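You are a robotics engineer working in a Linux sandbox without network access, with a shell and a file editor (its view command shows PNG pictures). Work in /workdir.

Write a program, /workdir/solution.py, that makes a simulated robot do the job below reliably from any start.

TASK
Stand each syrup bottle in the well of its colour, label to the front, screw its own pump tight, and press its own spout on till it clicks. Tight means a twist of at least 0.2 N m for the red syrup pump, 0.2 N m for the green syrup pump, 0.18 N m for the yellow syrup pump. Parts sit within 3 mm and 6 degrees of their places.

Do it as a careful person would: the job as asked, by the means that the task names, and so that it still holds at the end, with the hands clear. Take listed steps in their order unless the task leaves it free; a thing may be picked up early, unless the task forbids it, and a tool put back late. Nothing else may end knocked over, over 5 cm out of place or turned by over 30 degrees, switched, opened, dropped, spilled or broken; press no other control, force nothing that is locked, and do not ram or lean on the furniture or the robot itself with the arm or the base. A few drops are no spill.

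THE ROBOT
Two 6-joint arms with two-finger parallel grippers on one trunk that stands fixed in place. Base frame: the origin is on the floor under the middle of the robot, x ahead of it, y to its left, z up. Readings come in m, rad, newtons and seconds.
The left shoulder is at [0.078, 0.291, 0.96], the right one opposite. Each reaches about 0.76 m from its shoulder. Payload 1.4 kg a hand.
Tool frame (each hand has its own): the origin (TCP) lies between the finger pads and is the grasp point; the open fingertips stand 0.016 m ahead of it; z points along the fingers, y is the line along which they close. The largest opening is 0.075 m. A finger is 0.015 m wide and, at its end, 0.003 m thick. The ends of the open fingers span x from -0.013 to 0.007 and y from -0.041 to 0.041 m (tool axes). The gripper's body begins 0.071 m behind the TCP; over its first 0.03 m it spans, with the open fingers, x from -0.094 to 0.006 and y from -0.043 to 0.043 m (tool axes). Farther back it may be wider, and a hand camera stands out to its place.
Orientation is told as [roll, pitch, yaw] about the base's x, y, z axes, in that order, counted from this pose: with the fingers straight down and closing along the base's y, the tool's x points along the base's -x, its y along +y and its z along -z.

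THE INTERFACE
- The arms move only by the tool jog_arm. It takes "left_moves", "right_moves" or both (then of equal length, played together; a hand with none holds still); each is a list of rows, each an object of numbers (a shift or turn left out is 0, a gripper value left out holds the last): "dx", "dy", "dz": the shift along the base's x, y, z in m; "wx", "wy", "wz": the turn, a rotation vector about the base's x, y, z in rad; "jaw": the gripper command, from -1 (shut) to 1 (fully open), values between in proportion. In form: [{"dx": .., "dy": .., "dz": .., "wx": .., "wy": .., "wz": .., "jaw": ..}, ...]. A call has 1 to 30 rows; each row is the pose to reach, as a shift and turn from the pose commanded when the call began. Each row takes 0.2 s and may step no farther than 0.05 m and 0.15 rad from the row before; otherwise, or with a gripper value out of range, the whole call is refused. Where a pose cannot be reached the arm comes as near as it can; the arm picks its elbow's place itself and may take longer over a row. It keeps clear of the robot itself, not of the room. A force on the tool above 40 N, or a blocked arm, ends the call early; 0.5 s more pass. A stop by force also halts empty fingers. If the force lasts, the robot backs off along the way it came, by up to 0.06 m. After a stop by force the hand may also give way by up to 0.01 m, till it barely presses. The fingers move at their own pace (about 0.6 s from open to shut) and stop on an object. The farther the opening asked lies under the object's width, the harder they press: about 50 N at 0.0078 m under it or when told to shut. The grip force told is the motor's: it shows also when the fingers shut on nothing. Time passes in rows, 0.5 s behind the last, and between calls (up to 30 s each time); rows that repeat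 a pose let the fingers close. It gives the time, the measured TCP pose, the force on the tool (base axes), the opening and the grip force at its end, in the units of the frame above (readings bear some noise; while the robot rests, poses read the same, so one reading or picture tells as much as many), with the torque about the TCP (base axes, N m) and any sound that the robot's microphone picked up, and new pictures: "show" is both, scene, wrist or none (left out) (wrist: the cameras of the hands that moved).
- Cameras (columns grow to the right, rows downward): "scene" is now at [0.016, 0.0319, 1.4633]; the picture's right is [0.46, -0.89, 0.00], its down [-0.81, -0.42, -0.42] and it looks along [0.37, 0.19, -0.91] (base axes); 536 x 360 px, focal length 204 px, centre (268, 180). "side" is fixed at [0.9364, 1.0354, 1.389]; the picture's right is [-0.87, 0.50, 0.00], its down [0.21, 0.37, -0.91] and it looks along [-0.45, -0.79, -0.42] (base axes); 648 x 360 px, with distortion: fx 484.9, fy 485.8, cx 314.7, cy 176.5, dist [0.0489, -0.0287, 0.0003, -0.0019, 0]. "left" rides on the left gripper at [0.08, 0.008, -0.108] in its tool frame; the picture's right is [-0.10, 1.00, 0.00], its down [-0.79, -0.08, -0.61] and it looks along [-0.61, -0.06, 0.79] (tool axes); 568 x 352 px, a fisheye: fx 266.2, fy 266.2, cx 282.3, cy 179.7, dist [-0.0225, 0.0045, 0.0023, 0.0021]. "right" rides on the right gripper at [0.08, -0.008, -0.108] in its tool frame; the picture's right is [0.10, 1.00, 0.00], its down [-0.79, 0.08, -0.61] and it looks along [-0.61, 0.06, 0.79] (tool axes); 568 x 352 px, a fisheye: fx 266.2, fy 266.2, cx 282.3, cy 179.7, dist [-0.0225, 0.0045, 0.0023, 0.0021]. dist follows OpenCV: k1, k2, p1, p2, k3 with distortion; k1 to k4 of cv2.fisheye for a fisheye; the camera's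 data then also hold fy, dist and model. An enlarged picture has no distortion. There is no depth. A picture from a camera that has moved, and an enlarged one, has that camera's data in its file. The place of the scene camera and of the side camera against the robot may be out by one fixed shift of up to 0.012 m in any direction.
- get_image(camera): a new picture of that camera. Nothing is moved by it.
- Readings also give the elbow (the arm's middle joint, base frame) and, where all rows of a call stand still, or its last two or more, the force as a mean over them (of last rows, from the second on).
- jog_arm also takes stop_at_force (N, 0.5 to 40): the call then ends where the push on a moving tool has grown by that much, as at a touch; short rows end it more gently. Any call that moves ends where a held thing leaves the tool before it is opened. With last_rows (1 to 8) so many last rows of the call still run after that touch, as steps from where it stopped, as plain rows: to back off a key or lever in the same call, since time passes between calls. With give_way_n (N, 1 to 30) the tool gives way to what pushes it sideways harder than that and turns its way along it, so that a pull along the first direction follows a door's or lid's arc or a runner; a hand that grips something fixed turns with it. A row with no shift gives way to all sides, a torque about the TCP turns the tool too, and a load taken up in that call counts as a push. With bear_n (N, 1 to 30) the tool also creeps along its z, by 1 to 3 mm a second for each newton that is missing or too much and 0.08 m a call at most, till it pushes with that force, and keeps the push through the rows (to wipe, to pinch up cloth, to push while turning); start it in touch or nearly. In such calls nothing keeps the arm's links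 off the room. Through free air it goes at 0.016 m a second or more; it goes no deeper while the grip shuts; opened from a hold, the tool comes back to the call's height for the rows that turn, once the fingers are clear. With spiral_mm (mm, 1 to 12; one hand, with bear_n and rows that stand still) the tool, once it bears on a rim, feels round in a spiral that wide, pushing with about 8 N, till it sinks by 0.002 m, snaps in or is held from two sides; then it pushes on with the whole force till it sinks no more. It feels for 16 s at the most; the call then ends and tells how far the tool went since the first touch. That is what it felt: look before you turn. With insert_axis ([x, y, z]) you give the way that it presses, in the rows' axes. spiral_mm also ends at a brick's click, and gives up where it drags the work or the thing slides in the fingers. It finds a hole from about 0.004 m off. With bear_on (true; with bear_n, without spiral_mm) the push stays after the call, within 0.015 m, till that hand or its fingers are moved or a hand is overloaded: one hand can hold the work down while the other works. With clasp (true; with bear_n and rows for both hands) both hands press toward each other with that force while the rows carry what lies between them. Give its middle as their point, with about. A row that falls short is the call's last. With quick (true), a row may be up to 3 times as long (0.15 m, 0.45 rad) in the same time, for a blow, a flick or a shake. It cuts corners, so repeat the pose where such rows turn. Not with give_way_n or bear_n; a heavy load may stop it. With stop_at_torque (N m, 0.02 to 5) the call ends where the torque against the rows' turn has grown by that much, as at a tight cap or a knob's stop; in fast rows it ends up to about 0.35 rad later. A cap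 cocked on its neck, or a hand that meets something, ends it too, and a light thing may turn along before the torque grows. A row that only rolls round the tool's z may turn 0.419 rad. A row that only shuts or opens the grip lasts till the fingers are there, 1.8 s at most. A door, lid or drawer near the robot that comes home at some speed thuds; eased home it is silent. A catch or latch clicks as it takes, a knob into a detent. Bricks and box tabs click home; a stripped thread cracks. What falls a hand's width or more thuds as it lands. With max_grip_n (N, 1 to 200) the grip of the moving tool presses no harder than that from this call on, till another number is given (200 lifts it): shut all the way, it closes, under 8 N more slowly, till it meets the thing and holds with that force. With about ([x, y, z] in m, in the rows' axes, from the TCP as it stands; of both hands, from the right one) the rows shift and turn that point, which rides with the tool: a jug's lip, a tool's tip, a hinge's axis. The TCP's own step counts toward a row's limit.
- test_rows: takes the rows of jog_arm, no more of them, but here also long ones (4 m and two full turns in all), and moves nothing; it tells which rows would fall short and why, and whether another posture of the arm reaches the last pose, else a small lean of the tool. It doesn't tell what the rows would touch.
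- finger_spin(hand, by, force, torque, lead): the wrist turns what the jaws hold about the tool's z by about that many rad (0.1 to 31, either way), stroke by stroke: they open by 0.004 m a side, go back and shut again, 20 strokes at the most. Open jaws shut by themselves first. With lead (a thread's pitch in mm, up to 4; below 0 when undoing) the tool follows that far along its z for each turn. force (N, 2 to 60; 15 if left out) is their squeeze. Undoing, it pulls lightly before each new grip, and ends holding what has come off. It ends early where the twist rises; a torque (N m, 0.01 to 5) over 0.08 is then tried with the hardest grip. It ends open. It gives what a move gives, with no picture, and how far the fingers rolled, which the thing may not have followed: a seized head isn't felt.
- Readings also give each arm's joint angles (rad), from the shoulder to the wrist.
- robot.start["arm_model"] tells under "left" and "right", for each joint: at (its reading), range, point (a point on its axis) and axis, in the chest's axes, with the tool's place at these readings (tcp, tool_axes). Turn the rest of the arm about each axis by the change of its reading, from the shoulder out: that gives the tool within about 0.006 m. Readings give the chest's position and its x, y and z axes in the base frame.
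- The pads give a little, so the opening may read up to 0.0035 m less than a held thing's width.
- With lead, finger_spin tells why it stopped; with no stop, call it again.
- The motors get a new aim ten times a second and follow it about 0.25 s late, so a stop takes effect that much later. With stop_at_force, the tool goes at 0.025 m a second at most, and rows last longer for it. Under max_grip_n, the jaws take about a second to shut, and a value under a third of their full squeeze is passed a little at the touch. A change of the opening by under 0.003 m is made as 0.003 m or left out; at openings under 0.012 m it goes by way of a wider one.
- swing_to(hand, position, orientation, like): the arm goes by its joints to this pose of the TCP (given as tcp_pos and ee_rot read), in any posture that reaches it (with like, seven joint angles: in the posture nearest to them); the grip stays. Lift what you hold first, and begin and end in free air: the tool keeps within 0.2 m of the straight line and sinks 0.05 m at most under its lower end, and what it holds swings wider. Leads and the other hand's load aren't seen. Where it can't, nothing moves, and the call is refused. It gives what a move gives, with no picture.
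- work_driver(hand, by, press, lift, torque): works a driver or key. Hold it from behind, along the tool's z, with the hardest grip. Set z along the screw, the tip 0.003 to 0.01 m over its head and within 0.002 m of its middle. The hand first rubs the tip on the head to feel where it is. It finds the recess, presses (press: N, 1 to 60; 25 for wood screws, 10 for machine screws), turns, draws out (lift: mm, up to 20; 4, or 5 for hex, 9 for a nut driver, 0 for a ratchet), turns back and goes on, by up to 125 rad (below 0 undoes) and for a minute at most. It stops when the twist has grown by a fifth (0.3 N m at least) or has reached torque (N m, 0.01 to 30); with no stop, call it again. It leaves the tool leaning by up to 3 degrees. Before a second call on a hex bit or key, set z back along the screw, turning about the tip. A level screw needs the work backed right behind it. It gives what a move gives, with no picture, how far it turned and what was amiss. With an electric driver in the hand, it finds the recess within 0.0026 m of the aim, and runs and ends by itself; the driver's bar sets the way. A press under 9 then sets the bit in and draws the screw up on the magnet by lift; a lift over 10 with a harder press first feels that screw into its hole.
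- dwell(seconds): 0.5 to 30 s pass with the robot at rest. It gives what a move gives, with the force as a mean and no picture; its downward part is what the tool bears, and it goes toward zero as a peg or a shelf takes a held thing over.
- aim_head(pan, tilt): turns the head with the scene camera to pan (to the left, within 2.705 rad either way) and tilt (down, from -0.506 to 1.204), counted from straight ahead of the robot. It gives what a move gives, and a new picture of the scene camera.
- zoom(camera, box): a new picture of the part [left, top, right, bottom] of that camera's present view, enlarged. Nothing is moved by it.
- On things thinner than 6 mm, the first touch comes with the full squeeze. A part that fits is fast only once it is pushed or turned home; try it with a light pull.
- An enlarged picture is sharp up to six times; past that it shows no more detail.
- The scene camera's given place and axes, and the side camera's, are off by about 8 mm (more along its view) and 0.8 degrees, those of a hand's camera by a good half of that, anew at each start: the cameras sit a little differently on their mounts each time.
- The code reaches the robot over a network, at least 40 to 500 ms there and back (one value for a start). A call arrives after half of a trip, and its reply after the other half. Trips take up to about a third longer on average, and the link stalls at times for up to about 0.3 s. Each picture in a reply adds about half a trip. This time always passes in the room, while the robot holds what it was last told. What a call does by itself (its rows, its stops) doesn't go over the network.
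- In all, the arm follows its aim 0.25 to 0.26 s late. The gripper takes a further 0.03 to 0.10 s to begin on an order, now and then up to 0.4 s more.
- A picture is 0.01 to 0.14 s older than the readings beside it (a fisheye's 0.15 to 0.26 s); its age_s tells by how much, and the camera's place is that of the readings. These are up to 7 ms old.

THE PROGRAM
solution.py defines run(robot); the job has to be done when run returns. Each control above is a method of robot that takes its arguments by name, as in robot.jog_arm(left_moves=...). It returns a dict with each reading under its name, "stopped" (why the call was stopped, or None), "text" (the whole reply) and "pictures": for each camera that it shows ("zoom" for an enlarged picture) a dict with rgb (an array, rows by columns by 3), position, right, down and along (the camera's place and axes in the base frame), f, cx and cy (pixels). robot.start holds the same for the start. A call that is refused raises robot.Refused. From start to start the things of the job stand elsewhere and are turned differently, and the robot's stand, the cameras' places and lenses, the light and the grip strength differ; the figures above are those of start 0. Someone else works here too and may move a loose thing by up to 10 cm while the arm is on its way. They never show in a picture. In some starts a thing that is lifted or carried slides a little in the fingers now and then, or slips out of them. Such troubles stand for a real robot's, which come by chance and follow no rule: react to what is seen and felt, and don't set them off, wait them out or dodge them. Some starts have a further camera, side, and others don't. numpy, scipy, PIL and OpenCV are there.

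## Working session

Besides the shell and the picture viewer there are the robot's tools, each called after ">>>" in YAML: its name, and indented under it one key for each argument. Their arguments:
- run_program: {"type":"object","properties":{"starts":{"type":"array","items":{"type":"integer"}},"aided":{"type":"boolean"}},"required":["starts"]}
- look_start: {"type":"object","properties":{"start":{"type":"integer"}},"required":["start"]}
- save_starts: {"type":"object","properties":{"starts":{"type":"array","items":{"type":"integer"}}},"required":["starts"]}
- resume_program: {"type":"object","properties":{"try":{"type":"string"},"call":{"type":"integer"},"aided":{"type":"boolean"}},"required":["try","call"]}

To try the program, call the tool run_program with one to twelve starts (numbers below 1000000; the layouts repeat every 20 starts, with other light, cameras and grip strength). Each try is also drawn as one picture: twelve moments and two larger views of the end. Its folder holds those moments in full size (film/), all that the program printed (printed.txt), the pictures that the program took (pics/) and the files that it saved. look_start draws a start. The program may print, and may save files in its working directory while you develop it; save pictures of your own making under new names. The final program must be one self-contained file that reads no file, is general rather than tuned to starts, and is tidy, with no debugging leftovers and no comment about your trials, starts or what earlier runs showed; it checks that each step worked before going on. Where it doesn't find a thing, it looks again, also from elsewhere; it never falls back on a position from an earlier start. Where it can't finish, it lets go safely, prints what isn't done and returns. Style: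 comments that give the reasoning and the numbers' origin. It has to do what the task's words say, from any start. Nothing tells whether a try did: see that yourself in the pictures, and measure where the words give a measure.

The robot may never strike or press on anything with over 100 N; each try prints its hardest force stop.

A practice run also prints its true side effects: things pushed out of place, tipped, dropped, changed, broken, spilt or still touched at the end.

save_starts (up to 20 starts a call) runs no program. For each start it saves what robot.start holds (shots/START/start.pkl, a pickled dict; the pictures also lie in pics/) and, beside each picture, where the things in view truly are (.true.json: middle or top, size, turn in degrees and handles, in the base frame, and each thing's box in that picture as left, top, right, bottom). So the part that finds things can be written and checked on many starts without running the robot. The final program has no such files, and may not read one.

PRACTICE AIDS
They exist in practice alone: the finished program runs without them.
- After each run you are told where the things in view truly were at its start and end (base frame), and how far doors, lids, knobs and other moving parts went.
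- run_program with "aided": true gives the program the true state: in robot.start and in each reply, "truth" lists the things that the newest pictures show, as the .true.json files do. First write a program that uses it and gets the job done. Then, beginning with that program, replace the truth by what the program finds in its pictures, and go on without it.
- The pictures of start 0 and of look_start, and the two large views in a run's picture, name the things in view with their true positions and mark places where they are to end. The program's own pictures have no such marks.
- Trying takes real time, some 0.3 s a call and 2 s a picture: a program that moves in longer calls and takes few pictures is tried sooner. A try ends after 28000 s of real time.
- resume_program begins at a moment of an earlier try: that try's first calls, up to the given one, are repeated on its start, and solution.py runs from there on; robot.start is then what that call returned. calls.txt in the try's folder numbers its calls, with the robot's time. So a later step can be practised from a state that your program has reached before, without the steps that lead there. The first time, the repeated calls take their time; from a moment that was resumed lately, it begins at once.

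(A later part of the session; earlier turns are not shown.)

```bash
cd /workdir; wc -l src/*; cat dev/build.sh; cat src/a_geom.py src/b_shapes.py
```

```text
  116 src/a_geom.py
  174 src/b_shapes.py
  263 src/c_vision.py
  236 src/d_arm.py
  149 src/e_things.py
  209 src/f_plan.py
  207 src/g_bench.py
  259 src/h_hands.py
  240 src/i_skills.py
  224 src/j_job.py
 2077 total
#!/bin/bash
# build.sh [experiment file] : solution.py with the harness
cd /workdir
python3 - "$@" <<'P'
import glob,sys
s="\n\n".join(open(f).read() for f in sorted(glob.glob('src/[a-y]_*.py')))
for a in sys.argv[1:]:
    if a!='final': s+="\n\n"+open('dev/'+a).read()
if 'final' not in sys.argv: s+=open('dev/harness.py').read()
open('solution.py','w').write(s); compile(s,'solution.py','exec')
P
import contextlib
import copy
import itertools
from collections import namedtuple

import cv2
import numpy as np
from scipy.spatial.transform import Rotation

MM = 1e-3
DEG = np.pi / 180
COLOURS = ("red", "green", "yellow")
UP = np.array([0.0, 0.0, 1.0])


class Setback(Exception):
    """A step has not worked."""


# ---------------------------------------------------------------- poses (4 x 4 matrices)

def turn(vector):
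    return Rotation.from_rotvec(vector).as_matrix()


def turn_vector(matrix):
    return Rotation.from_matrix(matrix[:3, :3]).as_rotvec()


def squared(axes):
    """The rotation that is nearest to these rounded axes."""
    left, _, right = np.linalg.svd(axes)
    return left @ right


def frame(place=(0, 0, 0), axes=np.eye(3)):
    pose = np.eye(4)
    pose[:3, :3], pose[:3, 3] = axes, place
    return pose


def upright(place, yaw=0.0):
    return frame(place, turn(yaw * UP))


def inverse(pose):
    return frame(-pose[:3, :3].T @ pose[:3, 3], pose[:3, :3].T)


def carry(pose, points):
    return np.asarray(points) @ pose[:3, :3].T + pose[:3, 3]


def each(matrices, vectors):
    return (matrices @ vectors[..., None])[..., 0]


def raised(pose, height):
    return frame(height * UP) @ pose


def offset(start, end):
    """The shift and the turn (about the pose's own origin, in base axes) between two poses."""
    return np.r_[end[:3, 3] - start[:3, 3], turn_vector(end[:3, :3] @ start[:3, :3].T)]


def nudged(poses, by):
    poses = poses.copy()
    poses[..., :3, 3] += by[:3]
    poses[..., :3, :3] = turn(by[3:]) @ poses[..., :3, :3]
    return poses


def between(path, shift, angle):
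    """Poses along a path, without its first, no farther apart than this shift and angle."""
    poses = []
    for start, end in zip(path, path[1:]):
        steps = max(1, int(np.ceil(max(np.divide(apart(start, end), (shift, angle))))))
        poses += [nudged(start, offset(start, end) * (k + 1) / steps) for k in range(steps)]
    return poses


def unit(vector):
    return vector / np.linalg.norm(vector, axis=-1, keepdims=True)


def wrap(angle):
    return (angle + np.pi) % (2 * np.pi) - np.pi


def heading(angle):
    return np.array([np.cos(angle), np.sin(angle), 0.0])


def yaw_of(pose):
    """The turn about the vertical of a pose that is nearly upright."""
    return np.arctan2(pose[1, 0] - pose[0, 1], pose[0, 0] + pose[1, 1])


def level(pose, like=np.eye(4)):
    """The pose without its lean: upright, or in the posture of another."""
    return upright(pose[:3, 3], yaw_of(pose @ inverse(like))) @ frame(axes=like[:3, :3])


def swing(start, end):
    """The smallest rotation that takes one direction to another."""
    axis = np.cross(unit(start), unit(end))
    size = np.linalg.norm(axis)
    return turn(axis * np.arctan2(size, unit(start) @ unit(end)) / max(size, 1e-12))


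def apart(a, b):
    """The distance and the angle between two poses."""
    return np.linalg.norm(a[:3, 3] - b[:3, 3]), np.linalg.norm(turn_vector(inverse(a) @ b))


# ---------------------------------------------------------------- the things' shapes
#
# A shape is a list of convex pieces, each a cloud of points with a paint. All sizes are in mm,
# measured in enlarged pictures. A thing's z is up and its x points from its front to its back.
# A piece hides the outline of the pieces of its own and of lower layers. One with a `facing`
# is flat and shows from that side only. A "cover" only hides. Two paints are mere lines, which
# hide nothing: "edge" stands for any contrast at all, and "rim" for a thin bright line.

Piece = namedtuple("Piece", "points paint layer facing")
LINES = ("edge", "rim")

TABLE = 0.730
TRAY = TABLE + 4 * MM           # a tray's floor
STAND_TOP = TABLE + 37 * MM
RACK_TOP = TABLE + 103 * MM
PITCH = 85 * MM                 # of the wells, and of the rack's holes
WELL_DEPTH = 28 * MM
BOTTLE_WIDTH = 48 * MM
BOTTLE_HEIGHT = 120 * MM
COLLAR_WIDTH = 33 * MM
TUBE_LENGTH = 95 * MM           # below the collar's lower edge, the pump's origin
PUMP_LOOSE = 114 * MM           # the pump's origin over the bottle's foot, on the thread's start
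PUMP_TIGHT = 105 * MM           # and three turns later
STEM_TIP = 43.7 * MM            # over the pump's origin
SPOUT_HOME = 34 * MM
HEAD_WIDTH = 28 * MM


def piece(points, paint, layer=0, facing=None):
    return Piece(np.array(points, float) * MM, paint, layer, facing)


def ring(radius, z, square=0.0):
    """A circle, or with `square` a square of that half-width whose corners have that radius."""
    angles = (np.arange(48) + 0.5) * np.pi / 24
    around = np.c_[np.cos(angles), np.sin(angles)]
    return np.c_[around * radius + np.sign(around) * max(square - radius, 0), np.full(48, z)]


def drum(radius, low, high):
    return np.vstack([ring(radius, low), ring(radius, high)])


def rod(start, end, radius):
    circle = ring(radius, 0) @ swing(UP, np.subtract(end, start)).T
    return np.vstack([circle + start, circle + end])


def box(xs, ys, zs):
    return np.array(list(itertools.product(xs, ys, zs)), float)


def placed(shape, pose, paint=None, rise=0):
    """A shape as a part of a larger one."""
    return [Piece(carry(pose, p.points), paint or p.paint, p.layer + rise,
                  None if p.facing is None else pose[:3, :3] @ p.facing) for p in shape]


def well(colour):
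    """Where a bottle's foot belongs, seen from the middle of the stand's top."""
    return frame([0, (1 - COLOURS.index(colour)) * PITCH, -WELL_DEPTH])


def holes():
    """Where pumps hang, seen from the middle of the rack's top."""
    return [frame([k * PITCH, 0, 0]) for k in (-1, 0, 1)]


def stand_shape():
    shape = [piece(box((-40.9, 40.9), (-123.9, 123.9), (-27.5, 0)), "wood"),
             piece(box((-40.9, 40.9), (-123.9, 123.9), (0,)), "edge", 1)]
    for colour in COLOURS:
        y = well(colour)[1, 3] / MM
        shape += [piece(box((-24.85, 24.85), (y - 24.85, y + 24.85), (0,)), "edge", 2),
                  piece(box((-39, -29), (y - 27, y + 27), (0.4,)), colour, 2),
                  piece(box((-41.4,), (y - 26.8, y + 26.8), (-22.6, -5)), colour, 2, (-1, 0, 0))]
    return shape


def bottle_shape(colour, state):
    """A bottle that is "seated" in a well, "standing" or "lying" on a top, or "held"."""
    low = {"seated": WELL_DEPTH / MM, "standing": 1, "lying": 0.5, "held": 2.2}[state]
    body = np.vstack([ring(7.3, low, 24.1), ring(7.3, 88, 24.1), ring(13, 103)])
    shape = [piece(body, "glass"), piece(drum(13, 103, 120), "glass"),
             piece(box((-24.2,), (-16.9, 16.9), (38.3, 81.8)), colour, 2, (-1, 0, 0))]
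    mouth = piece(ring(12, 120), "rim", 1)
    # Where the foot touches a top, it makes a bright line. Else its thick floor shows better.
    return shape + {"seated": [mouth], "lying": [],
                    "standing": [mouth, piece(ring(7.3, -0.3, 22.8), "rim", 1)],
                    "held": [mouth, piece(ring(5, 4.5, 21.9), "glass", 1)]}[state]


def pump_shape(colour, whole=True):
    """The pump, or the part that shows above the rack or a bottle."""
    shape = [piece(drum(16.6, 0, 18.05), colour, 1),
             piece(drum(9.1, 18, 24.05), colour, 1),
             piece(ring(16.6, 18.05), "edge", 2),
             piece(drum(6.5, 24, 34.05), "white", 2),
             piece(np.vstack([drum(4, 34, 42), ring(2.8, 43.7)]), "white", 2)]
    if whole:
        shape += [piece(drum(3, -95, -24), "white"),
                  piece(np.vstack([drum(7, -17, 0), ring(3, -24)]), "cover")]
    return shape


def spout_shape(colour):
    return [piece(drum(7.9, 0, 10.8), colour),
            piece(np.vstack([drum(13.95, 10.8, 19.9), ring(12, 21.9)]), colour),
            piece(ring(12, 21.9), "edge", 1),
            piece(rod((-12, 0, 15.95), (-35.3, 0, 15.2), 3.8), colour),
            piece(rod((-35.3, 0, 15.5), (-40.1, 0, 8.9), 3.7), colour)]


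def rack_shape():
    shape = [piece(box((-118, 118), (-22, 22), (-6.3, 0)), "white", 1),
             piece(box((-118, 118), (-22, 22), (0,)), "edge", 2)]
    shape += [piece(carry(hole, ring(8.5, 0) * MM) / MM, "edge", 2) for hole in holes()]
    return shape + [piece(box((118 * end, 112 * end), (-22, 22), (-99, -6.3)), "white")
                    for end in (-1, 1)]


def finger_shape(opening):
    """Both fingers in the tool's frame: the thin end, and the wedge behind it."""
    shape = []
    for side in (-1, 1):
        def cut(z, back, inner, outer):
            return box((back, 5), side * (opening / MM / 2 + np.array([inner, outer])), (z,))
        knee = cut(-11, -31, 1, 7.7)
        shape += [piece(np.vstack([cut(16, -6, 0.1, 2.8), cut(2, -18.5, 0.1, 4), knee]), "black"),
                  piece(np.vstack([knee, cut(-50, -63, 2.9, 23.8)]), "black")]
    return shape


def outline(shape, eye, step):
    """Points on the shape's edges as they show from `eye`, about `step` apart.

    Gives the points, their tangents and their paints. A convex piece's edge is the hull of its
    picture; that is taken through a lens aimed at the shape, so that no point lies behind it.
    """
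    lens = swing(UP, unit(np.vstack([p.points for p in shape if p.paint != "cover"]) - eye).mean(0))

    def flat(points):
        rays = (points - eye) @ lens
        return rays[:, :2] / np.maximum(rays[:, 2:], 1e-3)

    loops = []
    for p in shape:
        ahead = (unit(p.points - eye) @ lens[:, 2]).min() > 0.05
        if ahead and (p.facing is None or unit(eye - p.points.mean(0)) @ p.facing > 0.15):
            hull = cv2.convexHull(np.float32(flat(p.points) * 1e3), returnPoints=False)[:, 0]
            loop = p.points[np.r_[hull, hull[0]]]
            corners = flat(loop)
            outward = unit(np.diff(corners, axis=0) @ [[0, -1], [1, 0]] + 1e-12)
            loops.append((p, loop, outward, (outward * corners[1:]).sum(1)))
    points, tangents, paints = [np.zeros((0, 3))], [np.zeros((0, 3))], []
    for p, loop, _, _ in loops:
        if p.paint == "cover":
            continue
        run = np.r_[0, np.cumsum(np.linalg.norm(np.diff(loop, axis=0), axis=1))]
        stops = np.arange(step / 2, run[-1], step)
        side = np.searchsorted(run, stops) - 1
        along = unit(loop[side + 1] - loop[side])
        spots = loop[side] + along * (stops - run[side])[:, None]
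        seen = np.ones(len(spots), bool)
        margin = 0.5 * MM / np.linalg.norm(spots.mean(0) - eye)
        for other, _, outward, reach in loops:
            if other is not p and other.layer >= p.layer and other.paint not in LINES:
                seen &= (flat(spots) @ outward.T - reach).max(1) > margin
        points.append(spots[seen])
        tangents.append(along[seen])
        paints += [p.paint] * seen.sum()
    return np.vstack(points), np.vstack(tangents), np.array(paints)
```

```bash
cd /workdir; cat src/c_vision.py src/d_arm.py
```

```text
# ---------------------------------------------------------------- fitting shapes to pictures

Fit = namedtuple("Fit", "pose score shown merit")
PAINTS = COLOURS + ("wood", "glass", "rim", "white", "black")
SEARCHED = 160          # outline points that a coarse search scores
NO_FIT = Fit(None, 0.0, 0.0, -np.inf)


def ramp(values, low, high):
    return np.clip((values - low) / (high - low), 0, 1)


def sample(image, pixels):
    return cv2.remap(image, np.float32(pixels), None, cv2.INTER_LINEAR,
                     borderMode=cv2.BORDER_REPLICATE)


def freedom(lean, yaw, across, height, pivot, axes=np.eye(3)):
    """How far a pose may be out, as one-sigma twists in the thing's own frame.

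    The amounts go by `axes`; `lean` and `across` may be pairs, for the first two of them.
    """
    both = np.ones(2)
    twists = np.kron(np.eye(2), axes) * np.r_[lean * both, yaw, across * both, height]
    twists[3:, :3] = np.cross(pivot, twists[:3, :3].T).T
    return twists


def twisted(pose, twist):
    return pose @ frame(twist[3:], turn(twist[:3]))


def camera_of(picture):
    return frame(picture["position"],
                 squared(np.c_[picture["right"], picture["down"], picture["along"]]))


class View:
    """A picture without distortion, taken from `eye`. Shapes are posed in the camera's frame."""

    def __init__(self, picture):
        self.focal = picture["f"]
        self.centre = np.array([picture["cx"], picture["cy"]]) - 0.5
        self.eye = camera_of(picture)
        self.rgb = cv2.GaussianBlur(np.float32(picture["rgb"]), (0, 0), 0.8)
        self.size = np.array(self.rgb.shape[1::-1])
        self.open = np.ones(self.rgb.shape[:2], np.uint8)
        self.maps = self.paint_maps()

    def paint_maps(self):
        """For each paint, a picture that is higher by about 1 inside it than outside."""
        # The table, the card and the floor are grey, which tells the light's cast.
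        pixels = self.rgb[::4, ::4].reshape(-1, 3)
        top, low = pixels.max(1), pixels.min(1)
        grey = pixels[(low > 45) & (top < 240) & (low > 0.8 * top)]
        cast = np.median(grey / grey.mean(1, keepdims=True), 0) if len(grey) > 200 else np.ones(3)
        r, g, b = cv2.split(self.rgb / np.float32(cast))
        top, low = np.maximum(np.maximum(r, g), b) + 8, np.minimum(np.minimum(r, g), b) + 8
        # Hue is the colour's lead over the other channels as a share of the brightness, so
        # shade leaves it alone. The pink trays reach 0.3 in red. The wood is near 0.27 in yellow,
        # and so is a yellow top that mirrors the lamp, so both count as partly yellow.
        warm = (np.minimum(r, g) - b) / top
        tan = ramp(r - g, -0.04 * top, 0.02 * top)
        return {"red": ramp((r - np.maximum(g, b)) / top, 0.3, 0.5) * ramp(warm, 0.3, 0.2),
                "green": ramp((g - np.maximum(r, b)) / top, 0.1, 0.3),
                "yellow": (0.4 * ramp(warm, 0.1, 0.25) + 0.6 * ramp(warm, 0.3, 0.52)) * tan,
                "pink": ramp((r - g) / top, 0.08, 0.2) * ramp(warm, 0.1, 0.04),
                "grey": ramp(low / top, 0.75, 0.9),
                "wood": ramp(warm, 0.06, 0.18) * tan,
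                # Frosted glass adds a white haze, which lifts the darkest channel by a tenth.
                "glass": np.log(low) / 0.12,
                "rim": np.log(low) / 0.1,
                "white": np.log(low) / 0.5,
                "black": -np.log(top) / 0.6}

    def project(self, points):
        return points[..., :2] / np.maximum(points[..., 2:], 1e-3) * self.focal + self.centre

    def pixels(self, spots):
        return self.project(carry(inverse(self.eye), spots))

    def spot(self, pixel, height):
        """The point of this height in the base frame that a pixel shows."""
        ray = self.eye[:3, :3] @ np.r_[(pixel - self.centre) / self.focal, 1]
        return self.eye[:3, 3] + ray * (height - self.eye[2, 3]) / min(ray[2], -1e-3)

    def without(self, shape, pose, margin):
        """The mask of what can be seen, less this shape and a margin around it."""
        mask = self.open.copy()
        for p in shape:
            points = carry(pose, p.points)
            if points[:, 2].min() > 0.01:
                hull = cv2.convexHull(np.int32(self.project(points)))
                cv2.fillConvexPoly(mask, hull, 0)
                width = 2 * margin * self.focal / points[:, 2].mean()
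                cv2.polylines(mask, [hull], True, 0, max(1, int(width)))
        return mask

    def unmasked(self):
        view = copy.copy(self)
        view.open = np.ones_like(self.open)
        return view

    def hide(self, shape, pose, margin=1.5 * MM):
        """Leaves what lies behind this shape out of all later fits."""
        self.open = self.without(shape, pose, margin)

    def blobs(self, paint, mask):
        """The middle pixels of the patches of this paint."""
        _, _, stats, middles = cv2.connectedComponentsWithStats(mask * (self.maps[paint] > 0.5))
        return middles[1:][stats[1:, cv2.CC_STAT_AREA] >= 20]

    def shows(self, pixels):
        spots = np.clip(np.int32(pixels + 0.5), 0, self.size - 1)
        inside = ((pixels > 2) & (pixels < self.size - 3)).all(-1)
        return inside & (self.open[spots[..., 1], spots[..., 0]] > 0)

    def edges(self, shape, pose, step):
        """The outline's points, their pixels, their outward normals there and their paints."""
        points, tangents, paints = outline(shape, inverse(pose)[:3, 3], step)
        ahead = carry(pose, points)[:, 2] > 0.02
        points, tangents, paints = points[ahead], tangents[ahead], paints[ahead]
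        pixels = self.project(carry(pose, points))
        along = self.project(carry(pose, points + 0.1 * MM * tangents)) - pixels
        return points, pixels, unit(along @ [[0, -1], [1, 0]] + 1e-12), paints

    def contrast(self, shape, pose, twists, reach):
        """For each twist of the pose, how well the paints end where the outline says.

        The paints are compared `reach` inside and outside of the outline.
        """
        points, _, normals, paints = self.edges(shape, pose, 2 * MM)
        chosen = np.flatnonzero(np.isin(paints, PAINTS))
        if len(chosen) < 8:
            return np.zeros(len(twists))
        chosen = chosen[::len(chosen) // SEARCHED + 1]
        points, normals, paints = points[chosen], normals[chosen], paints[chosen]
        spread = max(1.0, reach * self.focal / np.median(carry(pose, points)[:, 2]))
        axes = np.float32(pose[:3, :3] @ turn(twists[:, :3]))
        places = np.float32(carry(pose, twists[:, 3:]))
        total, weights = 0.0, 0.0
        for paint in set(paints):
            mine = paints == paint
            pixels = np.float32(self.project(
                np.float32(points[mine]) @ axes.transpose(0, 2, 1) + places[:, None]))
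            level = self.blurred(paint, spread / 2)
            inner, outer = (sample(level, pixels + np.float32(s * spread * normals[mine]))
                            for s in (-1, 1))
            if paint == "rim":
                inner, outer = sample(level, pixels), np.maximum(inner, outer)
            # Chance edges match glass far more often than they match a colour.
            weight = 0.5 if paint in ("glass", "wood") else 1.0
            total += weight * (np.clip(inner - outer, -0.3, 1) * self.shows(pixels)).sum(1)
            weights += weight * mine.sum()
        return total / weights

    def blurred(self, paint, sigma):
        key = (paint, round(2 * np.log2(sigma)))
        if key not in self.maps:
            self.maps[key] = cv2.GaussianBlur(self.maps[paint], (0, 0), 2 ** (key[1] / 2))
        return self.maps[key]

    def search(self, shape, pose, free, tries):
        """The best pose within about 2.5 sigma: random poses, then ever finer ones near the best."""
        chance = np.random.default_rng(0)
        amounts = chance.normal(size=(tries, 6)) * 1.2
        amounts[0] = 0
        arm = np.ptp(np.vstack([p.points for p in shape]), axis=0).max() / 2
        moves = np.linalg.norm(free[3:], axis=0) + arm * np.linalg.norm(free[:3], axis=0)
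        for reach in (3 * MM, 2.4 * MM, 1.8 * MM, 1.3 * MM, 1 * MM):
            scores = self.contrast(shape, pose, amounts @ free.T, reach)
            scores -= 0.004 * (amounts ** 2).sum(1)
            best = amounts[np.argsort(-scores)[:16]]
            steps = np.minimum(0.5, 0.8 * reach / np.maximum(moves, 1e-9))
            amounts = np.repeat(best, min(60, tries // 16), 0)
            amounts = np.vstack([best, amounts + chance.normal(size=amounts.shape) * steps])
        return twisted(pose, free @ best[0]), scores.max()

    def nearest_edges(self, pixels, normals, paints, span, depth):
        """How far along each normal the fitting edge lies, and whether there is one."""
        offsets = np.arange(-span - 2, span + 2.1, 0.5)
        lines = pixels[:, None] + offsets[:, None] * normals[:, None]
        sideways = (normals @ [[0, 1], [-1, 0]])[:, None]

        def profile(image, out=0.0):
            return sum(sample(image, lines + out * normals[:, None] + s * sideways)
                       for s in (-1.5, 0, 1.5)) / 3

        rgb = profile(self.rgb)
        slope = np.linalg.norm(rgb[:, 5:-3] - rgb[:, 3:-5], axis=2)
        merit = ramp(slope, 2, 14)
        for paint in set(paints) & set(PAINTS):
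            mine = paints == paint
            level = profile(self.maps[paint])[mine]
            # A white part in shade may also be darker than what lies behind it.
            merit[mine] = np.maximum(ramp(level[:, :-8] - level[:, 8:], 0.1, 0.7),
                                     merit[mine] * 0.6 * (paint == "white"))
            if paint == "glass":
                slope[mine] = level[:, 3:-5] - level[:, 5:-3]
            if paint == "rim":
                width = max(2.0, 1.5 * MM * self.focal / depth)
                smooth = self.blurred(paint, width / 4)
                inner, middle, outer = (profile(smooth, s * width)[mine, 4:-4] for s in (-1, 0, 1))
                slope[mine] = middle - (inner + outer) / 2
                merit[mine] = ramp(middle - np.maximum(inner, outer), 0.0, 0.7)
        before, here, after = slope[:, :-2], slope[:, 1:-1], slope[:, 2:]
        offsets = offsets[5:-5]
        merit = merit[:, 1:-1] * (here >= before) * (here > after)
        merit *= (0.7 + 0.3 * here / (here.max(1, keepdims=True) + 1e-6))
        merit *= np.exp(-(offsets / span) ** 2)
        at = np.arange(len(pixels)), merit.argmax(1)
        peak = (before - after)[at] / np.minimum((before - 2 * here + after)[at], -1e-6)
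        return offsets[at[1]] + np.clip(peak, -1, 1) / 4, merit[at] > 0.08

    def refine(self, shape, pose, expected, free, spans):
        """Draws the outline onto the picture's edges, looking for them within ever fewer pixels."""
        stiffness = np.linalg.inv(free @ free.T + 1e-12 * np.eye(6))
        depth = np.linalg.norm(carry(pose, shape[0].points.mean(0)))
        step = np.clip(6 * depth / self.focal, 1 * MM, 4 * MM)
        for span in spans:
            points, pixels, normals, paints = self.edges(shape, pose, step)
            shown = self.shows(pixels)
            if shown.sum() < 20:
                return NO_FIT
            points, pixels, normals, paints = (a[shown] for a in (points, pixels, normals, paints))
            offsets, found = self.nearest_edges(pixels, normals, paints, span, depth)
            target = (normals * pixels).sum(1) + offsets
            coloured = np.isin(paints, COLOURS)
            # Neighbouring points err together, so each counts as if good to 1.5 px only, and
            # the faint, doubled edges of glass to 3 px.
            trust = 1 / np.where(paints == "glass", 3.0, 1.5) ** 2
            # Only a colour's edge is sure to be the right one when it is found far off.
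            doubt = np.where(coloured, span / 3, min(span / 4, 2))
            for _ in range(4):
                seen = carry(pose, points)
                miss = target - (normals * self.project(seen)).sum(1)
                pull = np.c_[normals, -(normals * seen[:, :2]).sum(1) / seen[:, 2]]
                pull = (pull * self.focal / seen[:, 2:]) @ pose[:3, :3]
                slopes = np.c_[np.cross(points, pull), pull]
                weights = found * trust / (1 + (miss / doubt) ** 2)
                back = inverse(pose) @ expected
                strayed = np.r_[turn_vector(back), back[:3, 3]]
                pose = twisted(pose, np.linalg.solve(slopes.T * weights @ slopes + stiffness,
                                                     slopes.T * weights @ miss + stiffness @ strayed))
        # From close by, the shapes' own errors of half a millimetre come to more than 1.5 px.
        close = max(1.5, 0.5 * MM * self.focal / depth)
        merit = np.average(found * np.exp(-(miss / close) ** 2), weights=trust)
        # The surest paint that is in view decides whether the thing is there at all.
        judges = coloured if coloured.sum() >= 20 else np.ones(len(paints), bool)
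        return Fit(pose, (found & (abs(miss) < close))[judges].mean(), shown.mean(),
                   merit - 0.002 * strayed @ stiffness @ strayed)

    def find(self, shape, expected, free, tries=3000):
        """The best fit of a shape near where it is expected."""
        searched = self.search(shape, expected, free, tries)[0]
        wide, narrow = (20, 14, 10, 7, 5, 3.5, 2.5, 2.5), (7, 5, 3.5, 2.5, 2.5)
        return max((self.refine(shape, pose, expected, free, spans)
                    for pose, spans in ((searched, wide), (searched, narrow), (expected, narrow))),
                   key=lambda fit: fit.merit)


def enlarged(robot, camera, low, high):
    return View(robot.zoom(camera=camera, box=[int(v) for v in (*low, *high)])["pictures"]["zoom"])
# ---------------------------------------------------------------- the arms

FINGERS_DOWN = np.diag([-1.0, 1.0, -1.0])
WIDEST = 75 * MM
# The joints' stiffness in N m per rad, from the torque readings while pressing on a firm top.
STIFFNESS = np.array([200, 320, 220, 30, 17, 7])
MOST_LAG = np.repeat([15 * MM, 3 * DEG], 3)
ROW = ("dx", "dy", "dz", "wx", "wy", "wz")


def angle_about(axis, start, end):
    """The turn about an axis that takes one direction nearest to another."""
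    return np.arctan2(np.cross(start, end) @ axis,
                      (start * end).sum(-1) - (start @ axis) * (end @ axis))


class Joints:
    """An arm's chain: a turntable, three parallel hinges, and two wrist axes that cross."""

    def __init__(self, model, chest):
        real = np.any(model["axis"], axis=1)
        self.points = carry(chest, model["point"])[real]
        self.axes = unit(np.array(model["axis"])[real] @ chest[:3, :3].T)
        self.limits = (np.array(model["range"]) - np.array(model["at"])[:, None])[real]
        self.tool = chest @ frame(model["tcp"], squared(np.transpose(model["tool_axes"])))
        last = self.axes[5]
        self.wrist = self.points[5] + last * ((self.points[4] - self.points[5]) @ last)
        # The robot's own body is a beam across its front and a drum under the shoulder, and the
        # hand is three balls. These sizes cover the poses that test_rows refuses.
        self.body = [Column(np.zeros(2), np.eye(2), np.array([0.16, 1]), 0, 0.845),
                     Column(self.points[0, :2], np.eye(2), np.full(2, 0.065), 0.065, 0.99)]
        self.hand = np.array([(0, 0, 0, 35), (80, 0, -108, 35), (-45, 0, -95, 68)]) * MM

    def solve(self, poses):
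        """For many tool poses, the joints' turns since the start and the reach that is left."""
        base, shoulder, elbow, knuckle = self.points[:4]
        table, hinge, _, _, fifth, sixth = self.axes
        moves = poses @ inverse(self.tool)
        wrist = each(moves[:, :3, :3], self.wrist) + moves[:, :3, 3]
        q1 = angle_about(table, self.wrist - base, wrist - base)
        back = turn(-q1[:, None] * table)
        wrist, axes = base + each(back, wrist - base), back @ moves[:, :3, :3]
        side = np.sign(np.cross(hinge, sixth) @ fifth)
        pitch = angle_about(hinge, fifth, side * np.cross(hinge, axes @ sixth))
        pitched = turn(pitch[:, None] * hinge)
        axes = pitched.transpose(0, 2, 1) @ axes
        q5 = angle_about(fifth, sixth, axes @ sixth)
        q6 = angle_about(sixth, fifth, turn(-q5[:, None] * fifth) @ axes @ fifth)
        span = wrist + pitched @ (knuckle - self.wrist) - shoulder
        upper, fore = elbow - shoulder, knuckle - elbow
        bend = angle_about(hinge, upper, fore)
        cosine = ((span ** 2).sum(1) - upper @ upper - fore @ fore) / (
            2 * np.linalg.norm(upper) * np.linalg.norm(fore))
        q3 = np.sign(bend) * np.arccos(np.clip(cosine, -1, 1)) - bend
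        q2 = angle_about(hinge, upper + turn(q3[:, None] * hinge) @ fore, span)
        return (np.c_[q1, q2, q3, wrap(pitch - q2 - q3), q5, q6],
                np.linalg.norm(upper) + np.linalg.norm(fore) - np.linalg.norm(span, axis=1))

    def room(self, poses):
        """For many tool poses, how far the joints stay from their limits; below 0 if out of reach."""
        angles, reach = self.solve(poses)
        room = np.minimum(angles - self.limits[:, 0], self.limits[:, 1] - angles).min(1)
        # Near full stretch 3 mm that are left count as a degree, and near the body 2 mm.
        return np.min([room, (reach - 8 * MM) / (3 * MM) * DEG,
                       gaps(self.body, poses, self.hand).min(1) / (2 * MM) * DEG], axis=0)

    def jacobian(self, pose):
        """The tool's shift and turn for a turn of each joint."""
        moved, columns = np.eye(4), []
        for point, axis, angle in zip(self.points, self.axes, self.solve(pose[None])[0][0]):
            now = moved[:3, :3] @ axis
            columns.append(np.r_[np.cross(now, pose[:3, 3] - carry(moved, point)), now])
            moved = moved @ frame(point, turn(angle * axis)) @ frame(-point)
        return np.transpose(columns)


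class Arm:
    """One arm. Its true pose is its reading plus an error, which every look measures anew."""

    def __init__(self, robot, side):
        self.robot, self.side = robot, side
        start = robot.start
        chest = frame(start["chest position"], np.transpose(start["chest axes"]))
        self.joints = Joints(start["arm_model"][side], chest)
        self.base = self.joints.points[0]
        self.error = np.zeros(6)
        self.load = self.hold = None    # the thing in the fingers, and its pose in the tool's frame
        self.load_seen = False          # whether the last picture bore that pose out
        self.way = None                 # the load's way out of its seat, unless that is straight up
        self.at = None                  # the thing that the fingers are round, held or not
        self.sounds = []
        self.note(start)
        self.command, self.lag = self.reading, np.zeros(6)
        self.picture = start["pictures"].get(side) or robot.get_image(camera=side)["pictures"][side]
        # Where the camera is said to sit in the tool's frame, and where it is found to sit.
        self.mount = self.camera = inverse(self.reading) @ camera_of(self.picture)
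        # The picture's far sides would stretch the rest of an enlargement out of all use.
        height, width = self.picture["rgb"].shape[:2]
        self.field = np.array([[0.2 * width, 0], [0.8 * width, height]])

    def __str__(self):
        return f"the {self.side} arm"

    def note(self, reply):
        def value(name):
            return np.array(reply[f"{self.side}_{name}"])
        axes = Rotation.from_euler("xyz", value("ee_rot")).as_matrix() @ FINGERS_DOWN
        self.reading = frame(value("tcp_pos"), axes)
        self.opening = value("grip_width")
        self.force, self.torque = value("force"), value("ft_torque")
        self.sounds += [reply["heard"]] if reply.get("heard") else []

    @property
    def pose(self):
        return nudged(self.reading, self.error)

    @property
    def load_pose(self):
        return self.pose @ self.hold

    @property
    def slide(self):
        """How far the load has slid from where the pads are to hold it."""
        return np.linalg.norm(carry(self.hold, KINDS[self.load.kind].pads * UP) - PAD)

    @property
    def slack(self):
        """The command under which the tool would stay where it is without pushing on anything."""
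        return nudged(self.reading, self.lag)

    def locate(self, pose):
        self.error = offset(self.reading, pose)

    def room(self, poses):
        return self.joints.room(nudged(poses, -self.error))

    def balls(self, opening):
        """The room that the hand and its load take, if the fingers open at least this far."""
        balls = hand_balls(max(self.opening, opening))
        if self.load:
            points = carry(self.hold, self.load.points[::5])
            balls = np.vstack([balls, np.c_[points, np.zeros(len(points))]])
        return balls

    def jog(self, commands, opening=None, touching=False, **options):
        """Plays these commanded poses as rows; tells whether they were cut short."""
        jaw = {} if opening is None else {"jaw": float(np.clip(2 * opening / WIDEST - 1, -1, 1))}
        for first in range(0, len(commands), 30):
            part = commands[first:first + 30]
            rows = [dict(zip(ROW, offset(self.command, pose).tolist()), **jaw) for pose in part]
            reply = self.robot.jog_arm(**{self.side + "_moves": rows}, **options)
            self.note(reply)
            stopped, short = reply["stopped"] or "", "out of reach" in reply["text"]
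            # Either takes the command back to where the tool has got.
            self.command = self.slack if stopped or short else part[-1]
            if self.load and (self.opening < KINDS[self.load.kind].width / 2
                              or "left the tool" in stopped):
                thing, self.load, self.way = self.load, None, None
                thing.put(None)
                raise Setback(f"{thing} has slipped out of the fingers")
            if short and not touching:
                raise Setback(f"{self} does not reach far enough")
            if stopped or short:
                return True
        return False

    def follow(self, aims, pace, **options):
        """Commands these poses in turn, by about `pace` a row."""
        commands = between([self.command] + aims, pace, min(0.14, 5 * pace))
        # The arm goes on creeping for about a second after its last step.
        return self.jog(commands + commands[-1:] * 3, **options)

    def move(self, poses, pace=30 * MM, touching=False, **options):
        """Brings the tool through these true poses.

        Each move in free air measures how far the soft joints lag, and later moves allow for it.
        """
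        room = self.room(np.array([self.pose, *poses]))
        if not touching and room.min() < min(room[0] - 2 * DEG, -DEG):
            raise Setback(f"{self} does not reach far enough")
        aims = [nudged(pose, self.lag - self.error) for pose in poses]
        stopped = self.follow(aims, pace, touching=touching, **options)
        if not touching:
            # A part of the lag is chance, so only a part of each change is taken over.
            self.lag += 0.7 * (offset(self.reading, self.command) - self.lag)
            self.lag = np.clip(self.lag, -MOST_LAG, MOST_LAG)
        return stopped

    def shift(self, by, pace, **options):
        """Moves without a turn, which leaves the wrist's play where it is: the surest small move."""
        return self.follow([frame(by) @ self.command], pace, **options)

    def push(self, slack, force):
        """Pushes straight down with about this force, from the command that pushes with none.

        A command that only went down would also push forward, as the joints give unequally.
        """
        jacobian = self.joints.jacobian(self.reading)
        return self.follow([nudged(slack, jacobian @ (-force * jacobian[2] / STIFFNESS))], 1.5 * MM)

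    def settle(self, pose, within):
        """Comes to rest at a pose close by, in spite of the joints' friction."""
        for _ in range(4):
            miss = pose[:3, 3] - self.pose[:3, 3]
            if np.linalg.norm(miss) < within:
                break
            self.shift(0.7 * miss, 1 * MM)

    def grip(self, opening, **options):
        self.jog([self.command] * 3, opening, **options)

    def pixels(self, pose, spots):
        """Where the hand's camera shows these points when the tool has this pose."""
        rays = carry(inverse(pose @ self.camera), spots)
        sideways = np.linalg.norm(rays[:, :2], axis=1, keepdims=True) + 1e-9
        # In a fisheye the distance from the centre goes with the angle.
        pixels = rays[:, :2] / sideways * np.arctan2(sideways, rays[:, 2:]) * self.picture["f"]
        return pixels + (self.picture["cx"], self.picture["cy"])

    def sees(self, pose, spots):
        """The share of these points that lies well within the field, when the tool has this pose."""
        pixels = self.pixels(pose, spots)
        return ((pixels > self.field[0] + 20) & (pixels < self.field[1] - 20)).all(1).mean()

    def view(self, spots, margin):
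        """An enlarged picture of these points and of `margin` around them, the fingers masked."""
        pixels = self.pixels(self.pose, spots)
        distance = np.linalg.norm(spots - (self.pose @ self.camera)[:3, 3], axis=1).mean()
        spare = margin / distance * self.picture["f"]
        low = np.clip(pixels.min(0) - spare, self.field[0], self.field[1] - 60)
        high = np.clip(pixels.max(0) + spare, low + 60, self.field[1])
        view = enlarged(self.robot, self.side, low, high)
        self.reading = view.eye @ inverse(self.mount)
        view.eye = self.pose @ self.camera
        view.hide(finger_shape(self.opening), inverse(self.camera))
        return view
```

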